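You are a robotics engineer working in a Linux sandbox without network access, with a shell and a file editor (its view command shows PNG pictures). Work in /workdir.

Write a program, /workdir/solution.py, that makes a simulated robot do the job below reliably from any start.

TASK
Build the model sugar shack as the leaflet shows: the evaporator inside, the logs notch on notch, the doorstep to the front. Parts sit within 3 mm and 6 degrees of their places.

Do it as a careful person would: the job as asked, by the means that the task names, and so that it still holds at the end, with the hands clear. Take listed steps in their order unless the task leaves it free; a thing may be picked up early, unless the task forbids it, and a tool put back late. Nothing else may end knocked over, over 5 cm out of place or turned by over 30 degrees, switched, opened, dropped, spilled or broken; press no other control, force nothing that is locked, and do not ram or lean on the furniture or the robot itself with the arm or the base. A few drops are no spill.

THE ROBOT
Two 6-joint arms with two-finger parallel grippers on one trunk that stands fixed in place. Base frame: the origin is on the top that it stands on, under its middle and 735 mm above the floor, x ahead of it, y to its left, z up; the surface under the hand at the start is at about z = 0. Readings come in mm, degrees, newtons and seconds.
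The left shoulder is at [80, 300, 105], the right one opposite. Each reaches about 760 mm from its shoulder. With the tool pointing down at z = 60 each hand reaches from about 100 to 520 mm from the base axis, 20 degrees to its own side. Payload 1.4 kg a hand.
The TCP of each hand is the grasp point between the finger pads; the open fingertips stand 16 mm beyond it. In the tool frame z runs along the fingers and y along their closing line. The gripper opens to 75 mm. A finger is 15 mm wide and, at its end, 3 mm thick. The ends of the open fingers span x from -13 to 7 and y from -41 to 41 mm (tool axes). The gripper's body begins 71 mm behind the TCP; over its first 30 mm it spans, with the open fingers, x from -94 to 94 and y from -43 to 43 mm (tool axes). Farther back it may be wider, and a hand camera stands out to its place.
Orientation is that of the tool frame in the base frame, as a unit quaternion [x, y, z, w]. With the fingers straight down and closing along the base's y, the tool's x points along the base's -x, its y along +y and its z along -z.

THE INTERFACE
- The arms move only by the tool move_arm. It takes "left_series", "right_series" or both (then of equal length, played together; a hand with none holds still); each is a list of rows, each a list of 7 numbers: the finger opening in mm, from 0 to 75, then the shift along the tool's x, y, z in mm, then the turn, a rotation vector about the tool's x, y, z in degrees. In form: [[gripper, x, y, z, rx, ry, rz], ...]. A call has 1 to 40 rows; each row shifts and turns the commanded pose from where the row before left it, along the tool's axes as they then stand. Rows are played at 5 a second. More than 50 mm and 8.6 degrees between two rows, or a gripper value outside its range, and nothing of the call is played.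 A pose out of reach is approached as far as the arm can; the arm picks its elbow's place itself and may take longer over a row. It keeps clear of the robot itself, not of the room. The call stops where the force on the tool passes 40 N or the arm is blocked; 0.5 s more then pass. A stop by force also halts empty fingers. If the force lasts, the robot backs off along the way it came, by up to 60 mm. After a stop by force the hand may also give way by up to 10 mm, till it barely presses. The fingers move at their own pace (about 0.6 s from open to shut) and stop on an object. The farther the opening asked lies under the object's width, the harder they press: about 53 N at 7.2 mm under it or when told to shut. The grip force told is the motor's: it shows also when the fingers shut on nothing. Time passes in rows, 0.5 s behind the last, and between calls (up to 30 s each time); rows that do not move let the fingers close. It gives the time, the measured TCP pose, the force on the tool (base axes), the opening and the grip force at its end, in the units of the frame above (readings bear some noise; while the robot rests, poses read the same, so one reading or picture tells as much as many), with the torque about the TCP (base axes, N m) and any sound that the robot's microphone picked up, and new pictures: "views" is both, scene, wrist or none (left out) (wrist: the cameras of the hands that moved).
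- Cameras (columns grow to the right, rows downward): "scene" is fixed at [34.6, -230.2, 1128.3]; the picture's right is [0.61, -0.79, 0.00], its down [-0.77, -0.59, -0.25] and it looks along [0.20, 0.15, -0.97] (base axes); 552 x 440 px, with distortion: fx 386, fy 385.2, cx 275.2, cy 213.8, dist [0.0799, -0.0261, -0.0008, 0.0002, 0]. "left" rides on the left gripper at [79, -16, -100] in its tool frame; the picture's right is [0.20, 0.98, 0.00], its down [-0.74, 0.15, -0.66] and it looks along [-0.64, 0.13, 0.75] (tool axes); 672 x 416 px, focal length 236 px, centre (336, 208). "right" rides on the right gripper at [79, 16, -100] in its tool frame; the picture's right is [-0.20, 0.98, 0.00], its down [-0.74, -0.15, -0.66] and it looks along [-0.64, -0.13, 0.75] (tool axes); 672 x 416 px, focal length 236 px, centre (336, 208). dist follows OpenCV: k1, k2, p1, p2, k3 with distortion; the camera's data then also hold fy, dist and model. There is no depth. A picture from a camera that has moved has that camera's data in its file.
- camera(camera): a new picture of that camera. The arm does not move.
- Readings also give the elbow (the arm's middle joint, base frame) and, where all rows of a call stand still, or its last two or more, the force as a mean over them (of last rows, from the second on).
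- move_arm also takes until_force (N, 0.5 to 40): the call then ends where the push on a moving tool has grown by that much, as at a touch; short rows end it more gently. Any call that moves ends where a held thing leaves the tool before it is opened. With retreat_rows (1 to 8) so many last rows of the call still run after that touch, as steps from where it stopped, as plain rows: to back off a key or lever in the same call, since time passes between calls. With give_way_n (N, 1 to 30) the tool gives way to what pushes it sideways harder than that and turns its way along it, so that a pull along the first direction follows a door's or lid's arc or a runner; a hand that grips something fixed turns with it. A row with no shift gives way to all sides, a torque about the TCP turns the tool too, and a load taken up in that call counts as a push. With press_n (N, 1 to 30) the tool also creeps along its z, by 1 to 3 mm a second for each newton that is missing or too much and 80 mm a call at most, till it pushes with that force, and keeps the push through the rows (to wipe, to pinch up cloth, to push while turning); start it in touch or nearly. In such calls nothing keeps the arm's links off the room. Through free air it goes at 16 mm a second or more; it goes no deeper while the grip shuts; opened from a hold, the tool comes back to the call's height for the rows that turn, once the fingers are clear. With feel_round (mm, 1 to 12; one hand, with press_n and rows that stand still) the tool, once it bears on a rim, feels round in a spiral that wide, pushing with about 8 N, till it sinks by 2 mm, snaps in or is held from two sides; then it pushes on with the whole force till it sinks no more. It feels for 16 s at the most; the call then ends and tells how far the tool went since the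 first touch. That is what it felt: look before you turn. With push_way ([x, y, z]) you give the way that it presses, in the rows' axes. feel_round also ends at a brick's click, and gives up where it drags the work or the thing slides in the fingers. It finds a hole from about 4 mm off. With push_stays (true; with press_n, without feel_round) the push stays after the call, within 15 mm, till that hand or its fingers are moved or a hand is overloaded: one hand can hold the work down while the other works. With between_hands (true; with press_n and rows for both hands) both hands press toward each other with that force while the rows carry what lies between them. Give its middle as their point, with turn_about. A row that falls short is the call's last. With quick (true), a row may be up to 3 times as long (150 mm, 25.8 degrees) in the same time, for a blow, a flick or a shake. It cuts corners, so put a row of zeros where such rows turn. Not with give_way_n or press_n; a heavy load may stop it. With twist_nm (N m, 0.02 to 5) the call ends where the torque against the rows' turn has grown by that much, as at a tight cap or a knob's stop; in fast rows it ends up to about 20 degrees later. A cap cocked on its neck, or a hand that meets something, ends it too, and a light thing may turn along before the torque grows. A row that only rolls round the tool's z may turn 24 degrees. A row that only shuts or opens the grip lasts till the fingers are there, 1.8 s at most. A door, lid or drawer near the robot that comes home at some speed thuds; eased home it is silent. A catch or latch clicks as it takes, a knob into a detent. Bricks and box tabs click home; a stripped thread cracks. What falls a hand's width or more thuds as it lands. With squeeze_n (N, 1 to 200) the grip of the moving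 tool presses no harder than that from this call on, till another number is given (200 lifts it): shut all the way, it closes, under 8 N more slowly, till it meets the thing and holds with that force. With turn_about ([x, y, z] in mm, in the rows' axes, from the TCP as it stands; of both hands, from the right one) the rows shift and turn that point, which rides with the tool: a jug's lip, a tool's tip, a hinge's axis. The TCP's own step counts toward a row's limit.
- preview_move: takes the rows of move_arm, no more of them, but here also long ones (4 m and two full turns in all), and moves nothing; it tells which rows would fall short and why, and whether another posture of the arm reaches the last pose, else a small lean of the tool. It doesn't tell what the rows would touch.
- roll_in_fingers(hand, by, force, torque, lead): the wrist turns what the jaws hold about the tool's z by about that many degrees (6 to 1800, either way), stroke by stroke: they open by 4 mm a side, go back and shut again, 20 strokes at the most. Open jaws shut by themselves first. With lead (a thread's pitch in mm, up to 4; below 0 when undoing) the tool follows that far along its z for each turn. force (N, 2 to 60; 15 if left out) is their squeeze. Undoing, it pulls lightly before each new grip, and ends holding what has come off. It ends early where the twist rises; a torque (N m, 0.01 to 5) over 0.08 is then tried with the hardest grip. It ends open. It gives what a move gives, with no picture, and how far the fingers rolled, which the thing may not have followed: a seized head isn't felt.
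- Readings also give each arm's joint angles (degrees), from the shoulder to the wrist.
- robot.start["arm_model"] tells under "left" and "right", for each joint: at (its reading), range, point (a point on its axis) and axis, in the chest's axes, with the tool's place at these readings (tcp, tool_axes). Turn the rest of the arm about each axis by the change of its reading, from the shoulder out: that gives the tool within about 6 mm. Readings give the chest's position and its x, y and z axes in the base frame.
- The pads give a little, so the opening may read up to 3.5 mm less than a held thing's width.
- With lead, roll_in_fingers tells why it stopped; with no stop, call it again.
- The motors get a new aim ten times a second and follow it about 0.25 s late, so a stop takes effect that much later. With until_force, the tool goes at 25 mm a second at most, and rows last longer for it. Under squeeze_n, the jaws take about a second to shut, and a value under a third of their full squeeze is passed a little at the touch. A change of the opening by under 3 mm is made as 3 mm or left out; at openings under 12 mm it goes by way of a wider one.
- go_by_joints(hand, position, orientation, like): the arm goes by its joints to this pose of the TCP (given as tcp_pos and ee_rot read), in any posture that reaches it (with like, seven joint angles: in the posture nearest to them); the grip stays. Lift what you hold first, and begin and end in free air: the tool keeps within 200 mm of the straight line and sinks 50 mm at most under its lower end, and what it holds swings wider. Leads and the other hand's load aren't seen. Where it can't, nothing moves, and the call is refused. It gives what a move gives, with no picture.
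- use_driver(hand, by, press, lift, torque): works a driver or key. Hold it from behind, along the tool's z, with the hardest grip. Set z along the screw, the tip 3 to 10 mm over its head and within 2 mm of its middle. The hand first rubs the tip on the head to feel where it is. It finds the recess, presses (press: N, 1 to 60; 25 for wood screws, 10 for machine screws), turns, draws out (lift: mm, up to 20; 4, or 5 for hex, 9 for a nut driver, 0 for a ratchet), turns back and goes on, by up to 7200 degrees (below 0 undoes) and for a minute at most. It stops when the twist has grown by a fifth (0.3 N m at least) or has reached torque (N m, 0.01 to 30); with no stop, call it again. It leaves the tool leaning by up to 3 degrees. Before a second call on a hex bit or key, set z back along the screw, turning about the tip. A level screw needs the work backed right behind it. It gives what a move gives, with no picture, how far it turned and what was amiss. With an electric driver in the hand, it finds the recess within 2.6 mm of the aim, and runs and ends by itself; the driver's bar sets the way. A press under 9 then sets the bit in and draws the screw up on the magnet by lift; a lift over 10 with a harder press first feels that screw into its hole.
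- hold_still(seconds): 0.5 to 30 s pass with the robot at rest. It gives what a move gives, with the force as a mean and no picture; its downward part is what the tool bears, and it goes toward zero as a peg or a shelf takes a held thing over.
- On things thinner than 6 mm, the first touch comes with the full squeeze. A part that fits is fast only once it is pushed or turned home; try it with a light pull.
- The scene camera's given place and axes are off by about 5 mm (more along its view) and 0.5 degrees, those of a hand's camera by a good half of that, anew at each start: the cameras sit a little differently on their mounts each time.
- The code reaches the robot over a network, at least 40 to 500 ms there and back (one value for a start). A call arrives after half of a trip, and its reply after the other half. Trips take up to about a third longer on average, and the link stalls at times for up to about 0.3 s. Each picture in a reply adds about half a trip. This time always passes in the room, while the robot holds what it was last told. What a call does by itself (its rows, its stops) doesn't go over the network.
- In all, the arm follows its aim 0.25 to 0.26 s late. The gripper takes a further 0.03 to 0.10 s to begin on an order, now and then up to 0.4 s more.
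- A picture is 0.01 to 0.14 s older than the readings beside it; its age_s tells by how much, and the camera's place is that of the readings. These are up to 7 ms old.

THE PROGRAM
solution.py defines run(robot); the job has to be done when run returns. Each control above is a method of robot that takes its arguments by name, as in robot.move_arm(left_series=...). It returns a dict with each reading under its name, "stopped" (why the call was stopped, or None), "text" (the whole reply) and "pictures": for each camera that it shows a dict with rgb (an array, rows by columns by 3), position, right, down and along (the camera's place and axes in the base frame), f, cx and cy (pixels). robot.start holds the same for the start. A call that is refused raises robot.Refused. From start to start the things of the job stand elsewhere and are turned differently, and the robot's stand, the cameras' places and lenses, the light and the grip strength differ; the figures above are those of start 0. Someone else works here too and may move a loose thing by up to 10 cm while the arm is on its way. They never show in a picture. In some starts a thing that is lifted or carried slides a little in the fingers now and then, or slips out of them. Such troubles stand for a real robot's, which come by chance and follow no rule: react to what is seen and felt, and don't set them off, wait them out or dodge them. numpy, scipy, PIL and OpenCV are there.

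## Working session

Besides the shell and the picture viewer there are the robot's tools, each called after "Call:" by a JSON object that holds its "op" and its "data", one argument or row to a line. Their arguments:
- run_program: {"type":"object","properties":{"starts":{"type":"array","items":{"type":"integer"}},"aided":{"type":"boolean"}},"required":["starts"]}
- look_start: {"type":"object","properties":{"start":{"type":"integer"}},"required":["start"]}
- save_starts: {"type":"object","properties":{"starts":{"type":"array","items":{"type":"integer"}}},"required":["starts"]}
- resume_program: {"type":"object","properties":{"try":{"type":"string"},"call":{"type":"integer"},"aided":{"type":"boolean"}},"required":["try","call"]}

Start 0 reads:
time_s: 0.0
left_tcp_pos: [396.7, 296.0, 126.9]
left_ee_rot: [-0.001, 1.0, -0.003, -0.004]
left_force: [-0.4, -0.8, 0.4]
left_wrist_torque: [-0.01, -0.02, 0.03]
left_opening: 75.0
left_grasp_force: 0.1
left_joint angles: [0.5, 24.9, 0.0, 73.8, 81.7, 89.7, 0.6]
left_elbow: [191.1, 299.3, 345.1]
right_tcp_pos: [397.2, -295.4, 125.5]
right_ee_rot: [0.001, 1.0, 0.003, -0.005]
right_force: [0.6, 0.3, -1.0]
right_wrist_torque: [0.03, 0.02, 0.0]
right_opening: 75.0
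right_grasp_force: 0.1
right_joint angles: [0.5, 25.2, 0.0, 73.7, 81.7, 89.6, 0.6]
right_elbow: [191.9, -299.1, 344.0]
chest position: [0.1, -0.0, 105.1]
chest axes: [[1.0, 0.0, 0.0], [0.0, 1.0, 0.0], [0.0, 0.0, 1.0]]
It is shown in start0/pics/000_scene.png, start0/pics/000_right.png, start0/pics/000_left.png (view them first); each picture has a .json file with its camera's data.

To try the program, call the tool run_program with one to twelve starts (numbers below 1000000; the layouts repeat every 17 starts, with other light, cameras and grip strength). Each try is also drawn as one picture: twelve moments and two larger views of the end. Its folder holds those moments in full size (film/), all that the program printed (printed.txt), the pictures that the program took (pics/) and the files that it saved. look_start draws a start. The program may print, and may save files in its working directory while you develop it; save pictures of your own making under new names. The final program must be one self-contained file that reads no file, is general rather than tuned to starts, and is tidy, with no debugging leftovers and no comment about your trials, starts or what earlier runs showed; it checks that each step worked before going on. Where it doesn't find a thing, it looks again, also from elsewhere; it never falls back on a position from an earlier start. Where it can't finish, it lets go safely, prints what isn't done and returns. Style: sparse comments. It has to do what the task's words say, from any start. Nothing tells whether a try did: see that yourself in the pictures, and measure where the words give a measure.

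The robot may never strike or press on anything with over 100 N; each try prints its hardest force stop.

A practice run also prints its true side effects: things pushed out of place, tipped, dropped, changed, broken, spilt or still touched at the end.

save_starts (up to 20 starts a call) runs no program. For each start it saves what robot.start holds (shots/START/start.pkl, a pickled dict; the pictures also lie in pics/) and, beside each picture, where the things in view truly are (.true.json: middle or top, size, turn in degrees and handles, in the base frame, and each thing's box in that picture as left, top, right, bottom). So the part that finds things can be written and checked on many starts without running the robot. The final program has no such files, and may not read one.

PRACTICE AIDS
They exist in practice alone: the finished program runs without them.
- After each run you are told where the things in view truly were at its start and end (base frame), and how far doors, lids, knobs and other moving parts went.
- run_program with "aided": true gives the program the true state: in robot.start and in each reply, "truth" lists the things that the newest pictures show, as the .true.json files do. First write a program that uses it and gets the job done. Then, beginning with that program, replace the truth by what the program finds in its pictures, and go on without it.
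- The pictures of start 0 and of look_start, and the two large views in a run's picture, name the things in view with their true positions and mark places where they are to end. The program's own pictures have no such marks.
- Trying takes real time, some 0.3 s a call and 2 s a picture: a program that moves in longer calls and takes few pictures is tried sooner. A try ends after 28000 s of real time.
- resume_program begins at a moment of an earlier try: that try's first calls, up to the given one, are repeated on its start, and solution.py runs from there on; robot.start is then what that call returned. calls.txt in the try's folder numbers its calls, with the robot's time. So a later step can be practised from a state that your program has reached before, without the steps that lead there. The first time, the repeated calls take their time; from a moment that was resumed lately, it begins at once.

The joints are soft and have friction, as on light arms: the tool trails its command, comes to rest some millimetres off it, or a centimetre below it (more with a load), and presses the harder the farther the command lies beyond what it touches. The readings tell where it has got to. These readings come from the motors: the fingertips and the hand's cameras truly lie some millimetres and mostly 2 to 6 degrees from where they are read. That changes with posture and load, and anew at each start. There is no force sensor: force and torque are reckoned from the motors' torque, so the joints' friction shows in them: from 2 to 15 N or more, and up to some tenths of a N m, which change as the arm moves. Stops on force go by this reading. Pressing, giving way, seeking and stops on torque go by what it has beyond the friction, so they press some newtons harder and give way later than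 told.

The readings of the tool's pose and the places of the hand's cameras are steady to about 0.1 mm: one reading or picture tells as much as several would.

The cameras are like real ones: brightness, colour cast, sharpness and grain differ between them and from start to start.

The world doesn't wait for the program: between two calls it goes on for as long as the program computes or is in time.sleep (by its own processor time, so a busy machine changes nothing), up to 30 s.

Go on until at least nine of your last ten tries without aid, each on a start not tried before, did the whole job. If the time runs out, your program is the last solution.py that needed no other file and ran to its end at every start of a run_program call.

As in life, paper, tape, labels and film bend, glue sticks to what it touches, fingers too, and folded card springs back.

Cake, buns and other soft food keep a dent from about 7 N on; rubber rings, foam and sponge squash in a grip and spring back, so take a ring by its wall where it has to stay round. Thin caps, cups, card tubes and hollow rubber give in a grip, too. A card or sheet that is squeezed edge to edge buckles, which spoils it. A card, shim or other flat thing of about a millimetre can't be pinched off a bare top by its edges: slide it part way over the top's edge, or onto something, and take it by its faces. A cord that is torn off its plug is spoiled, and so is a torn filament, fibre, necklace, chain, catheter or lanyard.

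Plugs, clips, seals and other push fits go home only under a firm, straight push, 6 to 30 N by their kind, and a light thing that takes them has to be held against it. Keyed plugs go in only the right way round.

```bash
cd /workdir; ls -laR . | head -50; cat start0/pics/*.json; nproc; free -g; python3 -c "import cv2, scipy, numpy, sys; print(cv2.__version__, scipy.__version__, numpy.__version__, sys.version)"; pip list 2>/dev/null
```

```text
.:
total 16
drwxr-xr-x  4 agent agent 4096 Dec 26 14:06 .
drwxr-xr-x 22 root  root  4096 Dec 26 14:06 ..
drwxr-xr-x  2 agent agent 4096 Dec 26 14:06 pics
drwxr-xr-x  3 agent agent 4096 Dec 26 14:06 start0

./pics:
total 8
drwxr-xr-x 2 agent agent 4096 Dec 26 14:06 .
drwxr-xr-x 4 agent agent 4096 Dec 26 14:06 ..

./start0:
total 12
drwxr-xr-x 3 agent agent 4096 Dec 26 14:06 .
drwxr-xr-x 4 agent agent 4096 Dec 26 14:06 ..
drwxr-xr-x 2 agent agent 4096 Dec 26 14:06 pics

./start0/pics:
total 1196
drwxr-xr-x 2 agent agent   4096 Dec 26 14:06 .
drwxr-xr-x 3 agent agent   4096 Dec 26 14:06 ..
-rw-r--r-- 1 agent agent    194 Jan  1  1970 000_left.json
-rw-r--r-- 1 agent agent 431057 Jan  1  1970 000_left.png
-rw-r--r-- 1 agent agent    195 Jan  1  1970 000_right.json
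-rw-r--r-- 1 agent agent 399553 Jan  1  1970 000_right.png
-rw-r--r-- 1 agent agent    275 Jan  1  1970 000_scene.json
-rw-r--r-- 1 agent agent 366413 Jan  1  1970 000_scene.png
{"position": [318.1, 279.4, 228.1], "right": [-0.206, 0.9786, -0.0032], "down": [0.743, 0.1586, 0.6502], "along": [0.6368, 0.1315, -0.7598], "f": 236.1, "cx": 336.0, "cy": 208.0, "age_s": 0.017}{"position": [319.8, -279.6, 227.5], "right": [0.2037, 0.979, 0.005], "down": [0.7453, -0.1584, 0.6476], "along": [0.6348, -0.1283, -0.7619], "f": 236.1, "cx": 336.0, "cy": 208.0, "age_s": 0.025}{"position": [34.6, -230.2, 1128.3], "right": [0.6112, -0.7915, 0.0], "down": [-0.7657, -0.5912, -0.2534], "along": [0.2006, 0.1549, -0.9674], "f": 386.0, "cx": 275.2, "cy": 213.8, "fy": 385.2, "dist": [0.0799, -0.0261, -0.0008, 0.0002, 0], "model": "radial", "age_s": 0.081}2
               total        used        free      shared  buff/cache   available
Mem:               3           0           3           0           0           3
Swap:              0           0           0
4.12.0 1.16.1 2.3.5 3.13.15 (main, Aug  5 2026, 12:25:43) [GCC 15.3.0]
```

View /workdir/start0/pics/000_scene.png

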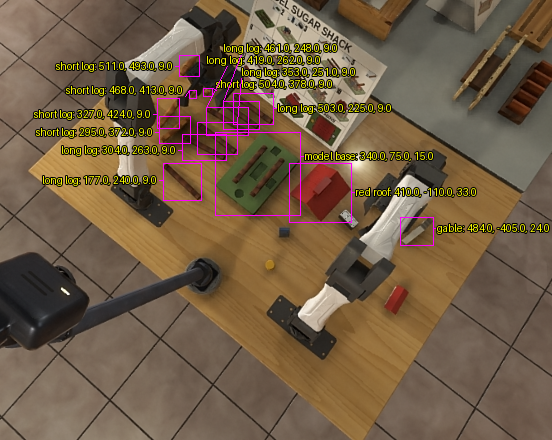

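View /workdir/start0/pics/000_right.png

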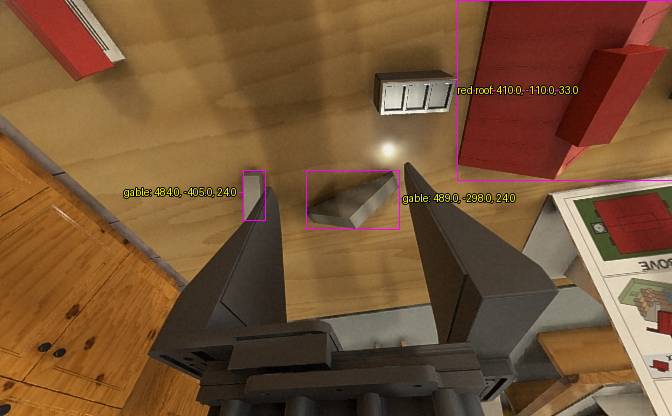

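View /workdir/start0/pics/000_left.png

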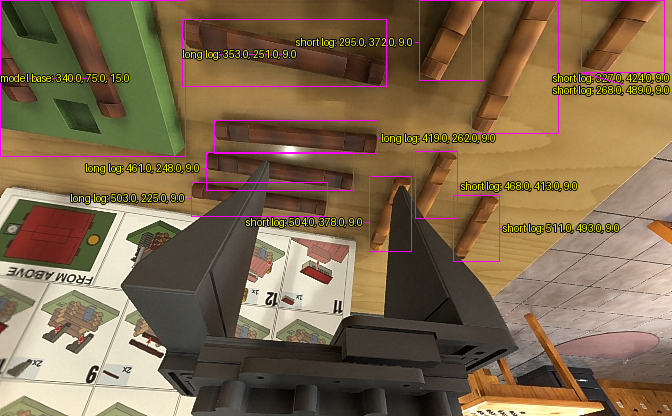

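Call:
{"op": "save_starts", "data": {
  "starts": [0,1,2,3,4,5,6,7,8,9,10,11,12,13,14,15,16]
}}

```text
shots/0: start.pkl, pics/000_scene.true.json, pics/000_right.true.json, pics/000_left.true.json
shots/1: start.pkl, pics/000_scene.true.json, pics/000_right.true.json, pics/000_left.true.json
shots/2: start.pkl, pics/000_scene.true.json, pics/000_right.true.json, pics/000_left.true.json
shots/3: start.pkl, pics/000_scene.true.json, pics/000_right.true.json, pics/000_left.true.json
shots/4: start.pkl, pics/000_scene.true.json, pics/000_right.true.json, pics/000_left.true.json
shots/5: start.pkl, pics/000_scene.true.json, pics/000_right.true.json, pics/000_left.true.json
shots/6: start.pkl, pics/000_scene.true.json, pics/000_right.true.json, pics/000_left.true.json
shots/7: start.pkl, pics/000_scene.true.json, pics/000_right.true.json, pics/000_left.true.json
shots/8: start.pkl, pics/000_scene.true.json, pics/000_right.true.json, pics/000_left.true.json
shots/9: start.pkl, pics/000_scene.true.json, pics/000_right.true.json, pics/000_left.true.json
shots/10: start.pkl, pics/000_scene.true.json, pics/000_right.true.json, pics/000_left.true.json
shots/11: start.pkl, pics/000_scene.true.json, pics/000_right.true.json, pics/000_left.true.json
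shots/12: start.pkl, pics/000_scene.true.json, pics/000_right.true.json, pics/000_left.true.json
shots/13: start.pkl, pics/000_scene.true.json, pics/000_right.true.json, pics/000_left.true.json
shots/14: start.pkl, pics/000_scene.true.json, pics/000_right.true.json, pics/000_left.true.json
shots/15: start.pkl, pics/000_scene.true.json, pics/000_right.true.json, pics/000_left.true.json
shots/16: start.pkl, pics/000_scene.true.json, pics/000_right.true.json, pics/000_left.true.json
```

Call:
{"op": "look_start", "data": {
  "start": 1
}}

```text
time_s: 0.0
left_tcp_pos: [397.1, 295.3, 127.2]
left_ee_rot: [0.0, 1.0, -0.004, -0.003]
left_force: [0.4, 0.2, -0.5]
left_wrist_torque: [-0.03, -0.03, 0.0]
left_opening: 75.1
left_grasp_force: 0.0
left_joint angles: [0.5, 24.9, 0.0, 73.7, 81.8, 89.5, 0.5]
left_elbow: [191.1, 299.1, 343.9]
right_tcp_pos: [393.2, -295.0, 127.2]
right_ee_rot: [0.001, 1.0, 0.003, -0.013]
right_force: [-0.8, 0.3, -0.1]
right_wrist_torque: [0.01, 0.0, -0.03]
right_opening: 75.1
right_grasp_force: 0.0
right_joint angles: [0.5, 25.2, 0.0, 73.5, 82.8, 89.6, 0.7]
right_elbow: [191.9, -298.8, 343.9]
chest position: [0.1, -0.1, 105.0]
chest axes: [[1.0, 0.0, 0.0], [0.0, 1.0, 0.0], [0.0, 0.0, 1.0]]
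pictures: runs/002_start1/pics/000_scene.png, runs/002_start1/pics/000_right.png, runs/002_start1/pics/000_left.png
```

```bash
cd /workdir; ls -R shots/0 runs; cat shots/0/pics/*.true.json; python3 -c "
import pickle
d=pickle.load(open('shots/0/start.pkl','rb'))
for k,v in d.items():
    if k=='pictures':
        for c,p in v.items(): print(c,{a:(b.shape if hasattr(b,'shape') and a=='rgb' else b) for a,b in p.items()})
    else: print(k,':',v)
"
```

```text
runs:
002_start1

runs/002_start1:
pics

runs/002_start1/pics:
000_left.json
000_left.png
000_right.json
000_right.png
000_scene.json
000_scene.png

shots/0:
pics
start.pkl

shots/0/pics:
000_left.json
000_left.png
000_left.true.json
000_right.json
000_right.png
000_right.true.json
000_scene.json
000_scene.png
000_scene.true.json
{"time_s": 0.0, "things": [{"name": "model base", "centre": [340.0, 75.0, 15.0], "size": [224.0, 148.0, 31.0], "yaw": -1.0, "tilt": 0, "foot_top_z": [0.0, 31.0], "box": [0, 0, 185, 156]}, {"name": "short log", "centre": [295.0, 372.0, 9.0], "size": [110.0, 18.0, 18.0], "yaw": -8.0, "tilt": 0, "foot_top_z": [0.0, 18.0], "box": [419, 0, 483, 80]}, {"name": "short log", "centre": [504.0, 378.0, 9.0], "size": [110.0, 18.0, 18.0], "yaw": 0.0, "tilt": 0, "foot_top_z": [0.0, 18.0], "box": [369, 176, 411, 251]}, {"name": "long log", "centre": [177.0, 240.0, 9.0], "size": [150.0, 18.0, 18.0], "yaw": -96.0, "tilt": 0, "foot_top_z": [0.0, 18.0]}, {"name": "long log", "centre": [304.0, 263.0, 9.0], "size": [150.0, 18.0, 18.0], "yaw": 99.0, "tilt": 0, "foot_top_z": [0.0, 18.0]}, {"name": "short log", "centre": [327.0, 424.0, 9.0], "size": [110.0, 18.0, 18.0], "yaw": 5.0, "tilt": 0, "foot_top_z": [0.0, 18.0], "box": [471, 0, 558, 133]}, {"name": "short log", "centre": [468.0, 413.0, 9.0], "size": [110.0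, 18.0, 18.0], "yaw": 1.0, "tilt": 0, "foot_top_z": [0.0, 18.0], "box": [415, 151, 457, 218]}, {"name": "long log", "centre": [353.0, 251.0, 9.0], "size": [150.0, 18.0, 18.0], "yaw": -91.0, "tilt": 0, "foot_top_z": [0.0, 18.0], "box": [182, 19, 386, 86]}, {"name": "long log", "centre": [419.0, 262.0, 9.0], "size": [150.0, 18.0, 18.0], "yaw": -85.0, "tilt": 0, "foot_top_z": [0.0, 18.0], "box": [214, 120, 377, 153]}, {"name": "short log", "centre": [268.0, 489.0, 9.0], "size": [110.0, 18.0, 18.0], "yaw": 1.0, "tilt": 0, "foot_top_z": [0.0, 18.0], "box": [581, 0, 664, 72]}, {"name": "short log", "centre": [511.0, 493.0, 9.0], "size": [110.0, 18.0, 18.0], "yaw": 8.0, "tilt": 0, "foot_top_z": [0.0, 18.0], "box": [453, 195, 499, 261]}, {"name": "long log", "centre": [461.0, 248.0, 9.0], "size": [150.0, 18.0, 18.0], "yaw": -90.0, "tilt": 0, "foot_top_z": [0.0, 18.0], "box": [206, 152, 353, 190]}, {"name": "long log", "centre": [503.0, 225.0, 9.0], "size": [150.0, 18.0, 18.0], "yaw": -90.0, "tilt": 0, "foot_top_z": [0.0, 18.0], "box": [191, 182, 327, 216]}, {"name": "gable", "centre": [489.0, -298.0, 24.0], "size": [18.0, 110.0, 49.0], "yaw": -165.0, "tilt": 0, "foot_top_z": [0.0, 49.0]}, {"name": "gable", "centre": [484.0, -405.0, 24.0], "size": [18.0, 110.0, 49.0], "yaw": 77.0, "tilt": 0, "foot_top_z": [0.0, 49.0]}, {"name": "red roof", "centre": [410.0, -110.0, 33.0], "size": [138.0, 128.0, 66.0], "yaw": -5.0, "tilt": 0, "foot_top_z": [0.0, 66.0]}]}{"time_s": 0.0, "things": [{"name": "model base", "centre": [340.0, 75.0, 15.0], "size": [224.0, 148.0, 31.0], "yaw": -1.0, "tilt": 0, "foot_top_z": [0.0, 31.0]}, {"name": "short log", "centre": [295.0, 372.0, 9.0], "size": [110.0, 18.0, 18.0], "yaw": -8.0, "tilt": 0, "foot_top_z": [0.0, 18.0]}, {"name": "short log", "centre": [504.0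, 378.0, 9.0], "size": [110.0, 18.0, 18.0], "yaw": 0.0, "tilt": 0, "foot_top_z": [0.0, 18.0]}, {"name": "long log", "centre": [177.0, 240.0, 9.0], "size": [150.0, 18.0, 18.0], "yaw": -96.0, "tilt": 0, "foot_top_z": [0.0, 18.0]}, {"name": "long log", "centre": [304.0, 263.0, 9.0], "size": [150.0, 18.0, 18.0], "yaw": 99.0, "tilt": 0, "foot_top_z": [0.0, 18.0]}, {"name": "short log", "centre": [327.0, 424.0, 9.0], "size": [110.0, 18.0, 18.0], "yaw": 5.0, "tilt": 0, "foot_top_z": [0.0, 18.0]}, {"name": "short log", "centre": [468.0, 413.0, 9.0], "size": [110.0, 18.0, 18.0], "yaw": 1.0, "tilt": 0, "foot_top_z": [0.0, 18.0]}, {"name": "long log", "centre": [353.0, 251.0, 9.0], "size": [150.0, 18.0, 18.0], "yaw": -91.0, "tilt": 0, "foot_top_z": [0.0, 18.0]}, {"name": "long log", "centre": [419.0, 262.0, 9.0], "size": [150.0, 18.0, 18.0], "yaw": -85.0, "tilt": 0, "foot_top_z": [0.0, 18.0]}, {"name": "short log", "centre": [268.0, 489.0, 9.0], "size": [110.0, 18.0, 18.0], "yaw": 1.0, "tilt": 0, "foot_top_z": [0.0, 18.0]}, {"name": "short log", "centre": [511.0, 493.0, 9.0], "size": [110.0, 18.0, 18.0], "yaw": 8.0, "tilt": 0, "foot_top_z": [0.0, 18.0]}, {"name": "long log", "centre": [461.0, 248.0, 9.0], "size": [150.0, 18.0, 18.0], "yaw": -90.0, "tilt": 0, "foot_top_z": [0.0, 18.0]}, {"name": "long log", "centre": [503.0, 225.0, 9.0], "size": [150.0, 18.0, 18.0], "yaw": -90.0, "tilt": 0, "foot_top_z": [0.0, 18.0]}, {"name": "gable", "centre": [489.0, -298.0, 24.0], "size": [18.0, 110.0, 49.0], "yaw": -165.0, "tilt": 0, "foot_top_z": [0.0, 49.0], "box": [306, 170, 399, 229]}, {"name": "gable", "centre": [484.0, -405.0, 24.0], "size": [18.0, 110.0, 49.0], "yaw": 77.0, "tilt": 0, "foot_top_z": [0.0, 49.0], "box": [243, 170, 265, 220]}, {"name": "red roof", "centre": [410.0, -110.0,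 33.0], "size": [138.0, 128.0, 66.0], "yaw": -5.0, "tilt": 0, "foot_top_z": [0.0, 66.0], "box": [457, 0, 672, 180]}]}{"time_s": 0.0, "things": [{"name": "model base", "centre": [340.0, 75.0, 15.0], "size": [224.0, 148.0, 31.0], "yaw": -1.0, "tilt": 0, "foot_top_z": [0.0, 31.0], "box": [215, 132, 300, 215]}, {"name": "short log", "centre": [295.0, 372.0, 9.0], "size": [110.0, 18.0, 18.0], "yaw": -8.0, "tilt": 0, "foot_top_z": [0.0, 18.0], "box": [159, 116, 190, 143]}, {"name": "short log", "centre": [504.0, 378.0, 9.0], "size": [110.0, 18.0, 18.0], "yaw": 0.0, "tilt": 0, "foot_top_z": [0.0, 18.0], "box": [203, 88, 212, 96]}, {"name": "long log", "centre": [177.0, 240.0, 9.0], "size": [150.0, 18.0, 18.0], "yaw": -96.0, "tilt": 0, "foot_top_z": [0.0, 18.0], "box": [163, 163, 201, 200]}, {"name": "long log", "centre": [304.0, 263.0, 9.0], "size": [150.0, 18.0, 18.0], "yaw": 99.0, "tilt": 0, "foot_top_z": [0.0, 18.0], "box": [182, 134, 226, 160]}, {"name": "short log", "centre": [327.0, 424.0, 9.0], "size": [110.0, 18.0, 18.0], "yaw": 5.0, "tilt": 0, "foot_top_z": [0.0, 18.0], "box": [157, 98, 179, 128]}, {"name": "short log", "centre": [468.0, 413.0, 9.0], "size": [110.0, 18.0, 18.0], "yaw": 1.0, "tilt": 0, "foot_top_z": [0.0, 18.0], "box": [189, 90, 196, 98]}, {"name": "long log", "centre": [353.0, 251.0, 9.0], "size": [150.0, 18.0, 18.0], "yaw": -91.0, "tilt": 0, "foot_top_z": [0.0, 18.0], "box": [197, 122, 237, 154]}, {"name": "long log", "centre": [419.0, 262.0, 9.0], "size": [150.0, 18.0, 18.0], "yaw": -85.0, "tilt": 0, "foot_top_z": [0.0, 18.0], "box": [206, 107, 248, 135]}, {"name": "short log", "centre": [268.0, 489.0, 9.0], "size": [110.0, 18.0, 18.0], "yaw": 1.0, "tilt": 0, "foot_top_z": [0.0, 18.0]}, {"name": "short log", "centre": [511.0, 493.0, 9.0], "size": [110.0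, 18.0, 18.0], "yaw": 8.0, "tilt": 0, "foot_top_z": [0.0, 18.0], "box": [179, 55, 199, 76]}, {"name": "long log", "centre": [461.0, 248.0, 9.0], "size": [150.0, 18.0, 18.0], "yaw": -90.0, "tilt": 0, "foot_top_z": [0.0, 18.0], "box": [223, 101, 259, 129]}, {"name": "long log", "centre": [503.0, 225.0, 9.0], "size": [150.0, 18.0, 18.0], "yaw": -90.0, "tilt": 0, "foot_top_z": [0.0, 18.0], "box": [233, 93, 273, 124]}, {"name": "gable", "centre": [489.0, -298.0, 24.0], "size": [18.0, 110.0, 49.0], "yaw": -165.0, "tilt": 0, "foot_top_z": [0.0, 49.0]}, {"name": "gable", "centre": [484.0, -405.0, 24.0], "size": [18.0, 110.0, 49.0], "yaw": 77.0, "tilt": 0, "foot_top_z": [0.0, 49.0], "box": [400, 217, 433, 245]}, {"name": "red roof", "centre": [410.0, -110.0, 33.0], "size": [138.0, 128.0, 66.0], "yaw": -5.0, "tilt": 0, "foot_top_z": [0.0, 66.0], "box": [289, 163, 351, 222]}]}stopped : None
text : time_s: 0.0
left_tcp_pos: [396.7, 296.0, 126.9]
left_ee_rot: [-0.001, 1.0, -0.003, -0.004]
left_force: [-0.4, -0.8, 0.4]
left_wrist_torque: [-0.01, -0.02, 0.03]
left_opening: 75.0
left_grasp_force: 0.1
left_joint angles: [0.5, 24.9, 0.0, 73.8, 81.7, 89.7, 0.6]
left_elbow: [191.1, 299.3, 345.1]
right_tcp_pos: [397.2, -295.4, 125.5]
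right_ee_rot: [0.001, 1.0, 0.003, -0.005]
right_force: [0.6, 0.3, -1.0]
right_wrist_torque: [0.03, 0.02, 0.0]
right_opening: 75.0
right_grasp_force: 0.1
right_joint angles: [0.5, 25.2, 0.0, 73.7, 81.7, 89.6, 0.6]
right_elbow: [191.9, -299.1, 344.0]
chest position: [0.1, -0.0, 105.1]
chest axes: [[1.0, 0.0, 0.0], [0.0, 1.0, 0.0], [0.0, 0.0, 1.0]]
time_s : 0.0
left_tcp_pos : [396.7, 296.0, 126.9]
left_ee_rot : [-0.001, 1.0, -0.003, -0.004]
left_force : [-0.4, -0.8, 0.4]
left_wrist_torque : [-0.01, -0.02, 0.03]
left_opening : 75.0
left_grasp_force : 0.1
left_joint angles : [0.5, 24.9, 0.0, 73.8, 81.7, 89.7, 0.6]
left_elbow : [191.1, 299.3, 345.1]
right_tcp_pos : [397.2, -295.4, 125.5]
right_ee_rot : [0.001, 1.0, 0.003, -0.005]
right_force : [0.6, 0.3, -1.0]
right_wrist_torque : [0.03, 0.02, 0.0]
right_opening : 75.0
right_grasp_force : 0.1
right_joint angles : [0.5, 25.2, 0.0, 73.7, 81.7, 89.6, 0.6]
right_elbow : [191.9, -299.1, 344.0]
chest position : [0.1, -0.0, 105.1]
chest axes : [[1.0, 0.0, 0.0], [0.0, 1.0, 0.0], [0.0, 0.0, 1.0]]
scene {'position': array([  34.6, -230.2, 1128.3]), 'right': array([ 0.6112, -0.7915,  0.    ]), 'down': array([-0.7657, -0.5912, -0.2534]), 'along': array([ 0.2006,  0.1549, -0.9674]), 'f': 386.0, 'cx': 275.2, 'cy': 213.8, 'fy': 385.2, 'dist': array([ 0.0799, -0.0261, -0.0008,  0.0002,  0.    ]), 'model': 'radial', 'age_s': 0.081, 'rgb': (440, 552, 3)}
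right {'position': array([ 319.8, -279.6,  227.5]), 'right': array([0.2037, 0.979 , 0.005 ]), 'down': array([ 0.7453, -0.1584,  0.6476]), 'along': array([ 0.6348, -0.1283, -0.7619]), 'f': 236.1, 'cx': 336.0, 'cy': 208.0, 'age_s': 0.025, 'rgb': (416, 672, 3)}
left {'position': array([318.1, 279.4, 228.1]), 'right': array([-0.206 ,  0.9786, -0.0032]), 'down': array([0.743 , 0.1586, 0.6502]), 'along': array([ 0.6368,  0.1315, -0.7598]), 'f': 236.1, 'cx': 336.0, 'cy': 208.0, 'age_s': 0.017, 'rgb': (416, 672, 3)}
arm_model : {'left': {'at': [0.48, 24.89, 0.0, 73.8, 81.72, 89.73, 0.6], 'range': [[-148.0, 173.0], [-88.0, 118.0], [0.0, 0.0], [2.0, 175.0], [-88.0, 88.0], [2.0, 178.0], [-118.0, 118.0]], 'point': [[60.0, 300.0, -40.9], [80.0, 299.8, 0.0], [80.0, 299.8, 0.0], [191.1, 298.9, 239.5], [442.3, 296.8, 261.8], [481.3, 296.5, 187.5], [441.5, 296.7, 152.5]], 'axis': [[0.0, 0.0, -1.0], [0.0083, 1.0, 0.0], [0.0, 0.0, 0.0], [0.0083, 1.0, 0.0], [0.0083, 1.0, 0.0], [0.9999, -0.0083, -0.0072], [0.0072, 0.0047, 1.0]], 'slides': [False, False, False, False, False, False, False], 'tcp': [396.6, 295.9, 21.8], 'tool_axes': [[-1.0, -0.0021, 0.0072], [-0.0021, 1.0, -0.0047], [-0.0072, -0.0047, -1.0]]}, 'right': {'at': [0.47, 25.2, 0.0, 73.69, 81.7, 89.57, 0.58], 'range': [[-148.0, 173.0], [-88.0, 118.0], [0.0, 0.0], [2.0, 175.0], [-88.0, 88.0], [2.0, 178.0], [-118.0, 118.0]], 'point': [[60.0, -300.0, -40.9], [80.0, -299.8, 0.0], [80.0, -299.8, 0.0], [192.4, -298.9, 238.9], [443.7, -296.8, 260.3], [482.5, -296.5, 185.9], [442.6, -296.6, 151.0]], 'axis': [[0.0, 0.0, 1.0], [-0.0082, 1.0, 0.0], [0.0, 0.0, 0.0], [-0.0082, 1.0, 0.0], [-0.0082, 1.0, 0.0], [-0.9999, -0.0082, 0.0104], [-0.0104, 0.0075, -0.9999]], 'slides': [False, False, False, False, False, False, False], 'tcp': [397.2, -295.5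, 20.5], 'tool_axes': [[-0.9999, 0.0018, 0.0105], [0.0019, 1.0, 0.0074], [-0.0104, 0.0075, -0.9999]]}}
```

View /workdir/runs/002_start1/pics/000_scene.png

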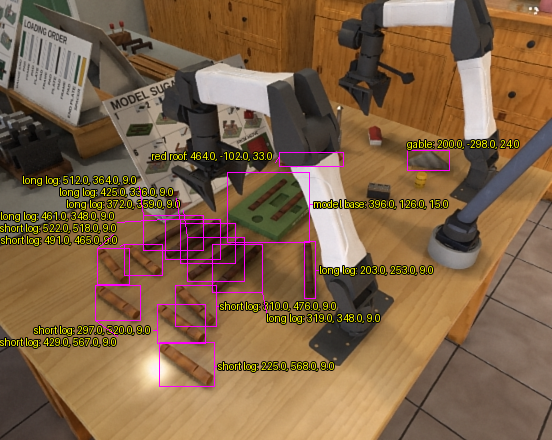

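```bash
cd /workdir; mkdir -p view; cat > mont.py <<'E'
import cv2,numpy as np,sys
def mont(files,cols,out,scale=1,labels=None):
    ims=[cv2.imread(f) if isinstance(f,str) else f for f in files]
    if scale!=1: ims=[cv2.resize(i,None,fx=scale,fy=scale,interpolation=cv2.INTER_CUBIC if scale>1 else cv2.INTER_AREA) for i in ims]
    h=max(i.shape[0] for i in ims);w=max(i.shape[1] for i in ims)
    rows=(len(ims)+cols-1)//cols
    M=np.zeros((h*rows,w*cols,3),np.uint8)
    for k,i in enumerate(ims):
        i=i.copy()
        if labels: cv2.putText(i,str(labels[k]),(3,14),0,0.5,(0,255,255),1)
        M[k//cols*h:k//cols*h+i.shape[0],k%cols*w:k%cols*w+i.shape[1]]=i
    cv2.imwrite(out,M)
if __name__=='__main__':
    mont(sys.argv[4:],int(sys.argv[2]),sys.argv[1],float(sys.argv[3]),[f.split('/')[-1][:-4] for f in sys.argv[4:]])
E
python3 -c "
from mont import *
mont([f'shots/{i}/pics/000_scene.png' for i in range(9)],3,'view/a.png',1,list(range(9)))
mont([f'shots/{i}/pics/000_scene.png' for i in range(9,17)],3,'view/b.png',1,list(range(9,17)))
import json
for i in range(17):
    print(i,json.load(open(f'shots/{i}/pics/000_scene.json')))
"
```

```text
0 {'position': [34.6, -230.2, 1128.3], 'right': [0.6112, -0.7915, 0.0], 'down': [-0.7657, -0.5912, -0.2534], 'along': [0.2006, 0.1549, -0.9674], 'f': 386.0, 'cx': 275.2, 'cy': 213.8, 'fy': 385.2, 'dist': [0.0799, -0.0261, -0.0008, 0.0002, 0], 'model': 'radial', 'age_s': 0.081}
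1 {'position': [-169.0, 785.8, 670.7], 'right': [-0.7547, -0.6561, 0.0], 'down': [-0.4088, 0.4703, -0.7821], 'along': [0.5131, -0.5902, -0.6232], 'f': 436.1, 'cx': 275.2, 'cy': 213.8, 'fy': 435.2, 'dist': [0.0799, -0.0261, -0.0008, 0.0002, 0], 'model': 'radial', 'age_s': 0.07}
2 {'position': [-369.2, -651.4, 1049.1], 'right': [0.7398, -0.6728, 0.0], 'down': [-0.4709, -0.5178, -0.7142], 'along': [0.4805, 0.5284, -0.7], 'f': 597.7, 'cx': 275.2, 'cy': 213.8, 'fy': 596.4, 'dist': [0.0799, -0.0261, -0.0008, 0.0002, 0], 'model': 'radial', 'age_s': 0.098}
3 {'position': [-271.3, 54.8, 1463.5], 'right': [0.1539, -0.9881, 0.0], 'down': [-0.9331, -0.1453, -0.3289], 'along': [0.325, 0.0506, -0.9444], 'f': 597.7, 'cx': 275.2, 'cy': 213.8, 'fy': 596.4, 'dist': [0.0799, -0.0261, -0.0008, 0.0002, 0], 'model': 'radial', 'age_s': 0.069}
4 {'position': [-122.1, -152.4, 1132.8], 'right': [0.0851, -0.9964, 0.0], 'down': [-0.9442, -0.0807, -0.3195], 'along': [0.3183, 0.0272, -0.9476], 'f': 468.7, 'cx': 275.2, 'cy': 213.8, 'fy': 467.8, 'dist': [0.0799, -0.0261, -0.0008, 0.0002, 0], 'model': 'radial', 'age_s': 0.126}
5 {'position': [-175.0, -973.2, 1038.0], 'right': [0.863, -0.5053, 0.0], 'down': [-0.3338, -0.5702, -0.7507], 'along': [0.3793, 0.6478, -0.6607], 'f': 597.7, 'cx': 275.2, 'cy': 213.8, 'fy': 596.4, 'dist': [0.0799, -0.0261, -0.0008, 0.0002, 0], 'model': 'radial', 'age_s': 0.098}
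6 {'position': [-148.8, 172.9, 1516.4], 'right': [-0.0982, -0.9952, 0.0], 'down': [-0.955, 0.0942, -0.2813], 'along': [0.28, -0.0276, -0.9596], 'f': 597.7, 'cx': 275.2, 'cy': 213.8, 'fy': 596.4, 'dist': [0.0799, -0.0261, -0.0008, 0.0002, 0], 'model': 'radial', 'age_s': 0.039}
7 {'position': [-507.8, -1022.5, 1369.5], 'right': [0.7298, -0.6836, 0.0], 'down': [-0.4663, -0.4978, -0.7313], 'along': [0.5, 0.5337, -0.6821], 'f': 597.7, 'cx': 275.2, 'cy': 213.8, 'fy': 596.4, 'dist': [0.0799, -0.0261, -0.0008, 0.0002, 0], 'model': 'radial', 'age_s': 0.099}
8 {'position': [57.1, 141.9, 1118.5], 'right': [-0.2704, -0.9628, 0.0], 'down': [-0.934, 0.2623, -0.2425], 'along': [0.2334, -0.0656, -0.9702], 'f': 537.4, 'cx': 275.2, 'cy': 213.8, 'fy': 536.3, 'dist': [0.0799, -0.0261, -0.0008, 0.0002, 0], 'model': 'radial', 'age_s': 0.092}
9 {'position': [23.8, -506.6, 927.5], 'right': [0.8301, -0.5576, 0.0], 'down': [-0.4688, -0.698, -0.5413], 'along': [0.3018, 0.4494, -0.8408], 'f': 419.2, 'cx': 275.2, 'cy': 213.8, 'fy': 418.3, 'dist': [0.0799, -0.0261, -0.0008, 0.0002, 0], 'model': 'radial', 'age_s': 0.078}
10 {'position': [106.8, -223.5, 1124.2], 'right': [0.6432, -0.7657, 0.0], 'down': [-0.7193, -0.6042, -0.3428], 'along': [0.2625, 0.2205, -0.9394], 'f': 499.9, 'cx': 275.2, 'cy': 213.8, 'fy': 498.9, 'dist': [0.0799, -0.0261, -0.0008, 0.0002, 0], 'model': 'radial', 'age_s': 0.107}
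11 {'position': [-148.8, 6.9, 1508.7], 'right': [0.052, -0.9986, 0.0], 'down': [-0.9515, -0.0496, -0.3036], 'along': [0.3032, 0.0158, -0.9528], 'f': 597.7, 'cx': 275.2, 'cy': 213.8, 'fy': 596.4, 'dist': [0.0799, -0.0261, -0.0008, 0.0002, 0], 'model': 'radial', 'age_s': 0.047}
12 {'position': [-187.7, 81.2, 1486.5], 'right': [0.098, -0.9952, 0.0], 'down': [-0.9463, -0.0932, -0.3095], 'along': [0.308, 0.0303, -0.9509], 'f': 597.7, 'cx': 275.2, 'cy': 213.8, 'fy': 596.4, 'dist': [0.0799, -0.0261, -0.0008, 0.0002, 0], 'model': 'radial', 'age_s': 0.053}
13 {'position': [79.5, -195.0, 1159.0], 'right': [0.2323, -0.9727, 0.0], 'down': [-0.9459, -0.2259, -0.2331], 'along': [0.2267, 0.0541, -0.9725], 'f': 464.6, 'cx': 275.2, 'cy': 213.8, 'fy': 463.7, 'dist': [0.0799, -0.0261, -0.0008, 0.0002, 0], 'model': 'radial', 'age_s': 0.016}
14 {'position': [-245.6, -1355.7, 509.4], 'right': [0.8679, -0.4968, 0.0], 'down': [-0.1689, -0.295, -0.9405], 'along': [0.4672, 0.8162, -0.3399], 'f': 597.7, 'cx': 275.2, 'cy': 213.8, 'fy': 596.4, 'dist': [0.0799, -0.0261, -0.0008, 0.0002, 0], 'model': 'radial', 'age_s': 0.048}
15 {'position': [-126.9, -461.8, 941.7], 'right': [0.6998, -0.7143, 0.0], 'down': [-0.5753, -0.5637, -0.5926], 'along': [0.4233, 0.4148, -0.8055], 'f': 470.9, 'cx': 275.2, 'cy': 213.8, 'fy': 469.9, 'dist': [0.0799, -0.0261, -0.0008, 0.0002, 0], 'model': 'radial', 'age_s': 0.085}
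16 {'position': [-220.8, -0.3, 1444.1], 'right': [0.2193, -0.9757, 0.0], 'down': [-0.9037, -0.2031, -0.3769], 'along': [0.3677, 0.0826, -0.9263], 'f': 597.7, 'cx': 275.2, 'cy': 213.8, 'fy': 596.4, 'dist': [0.0799, -0.0261, -0.0008, 0.0002, 0], 'model': 'radial', 'age_s': 0.103}
```

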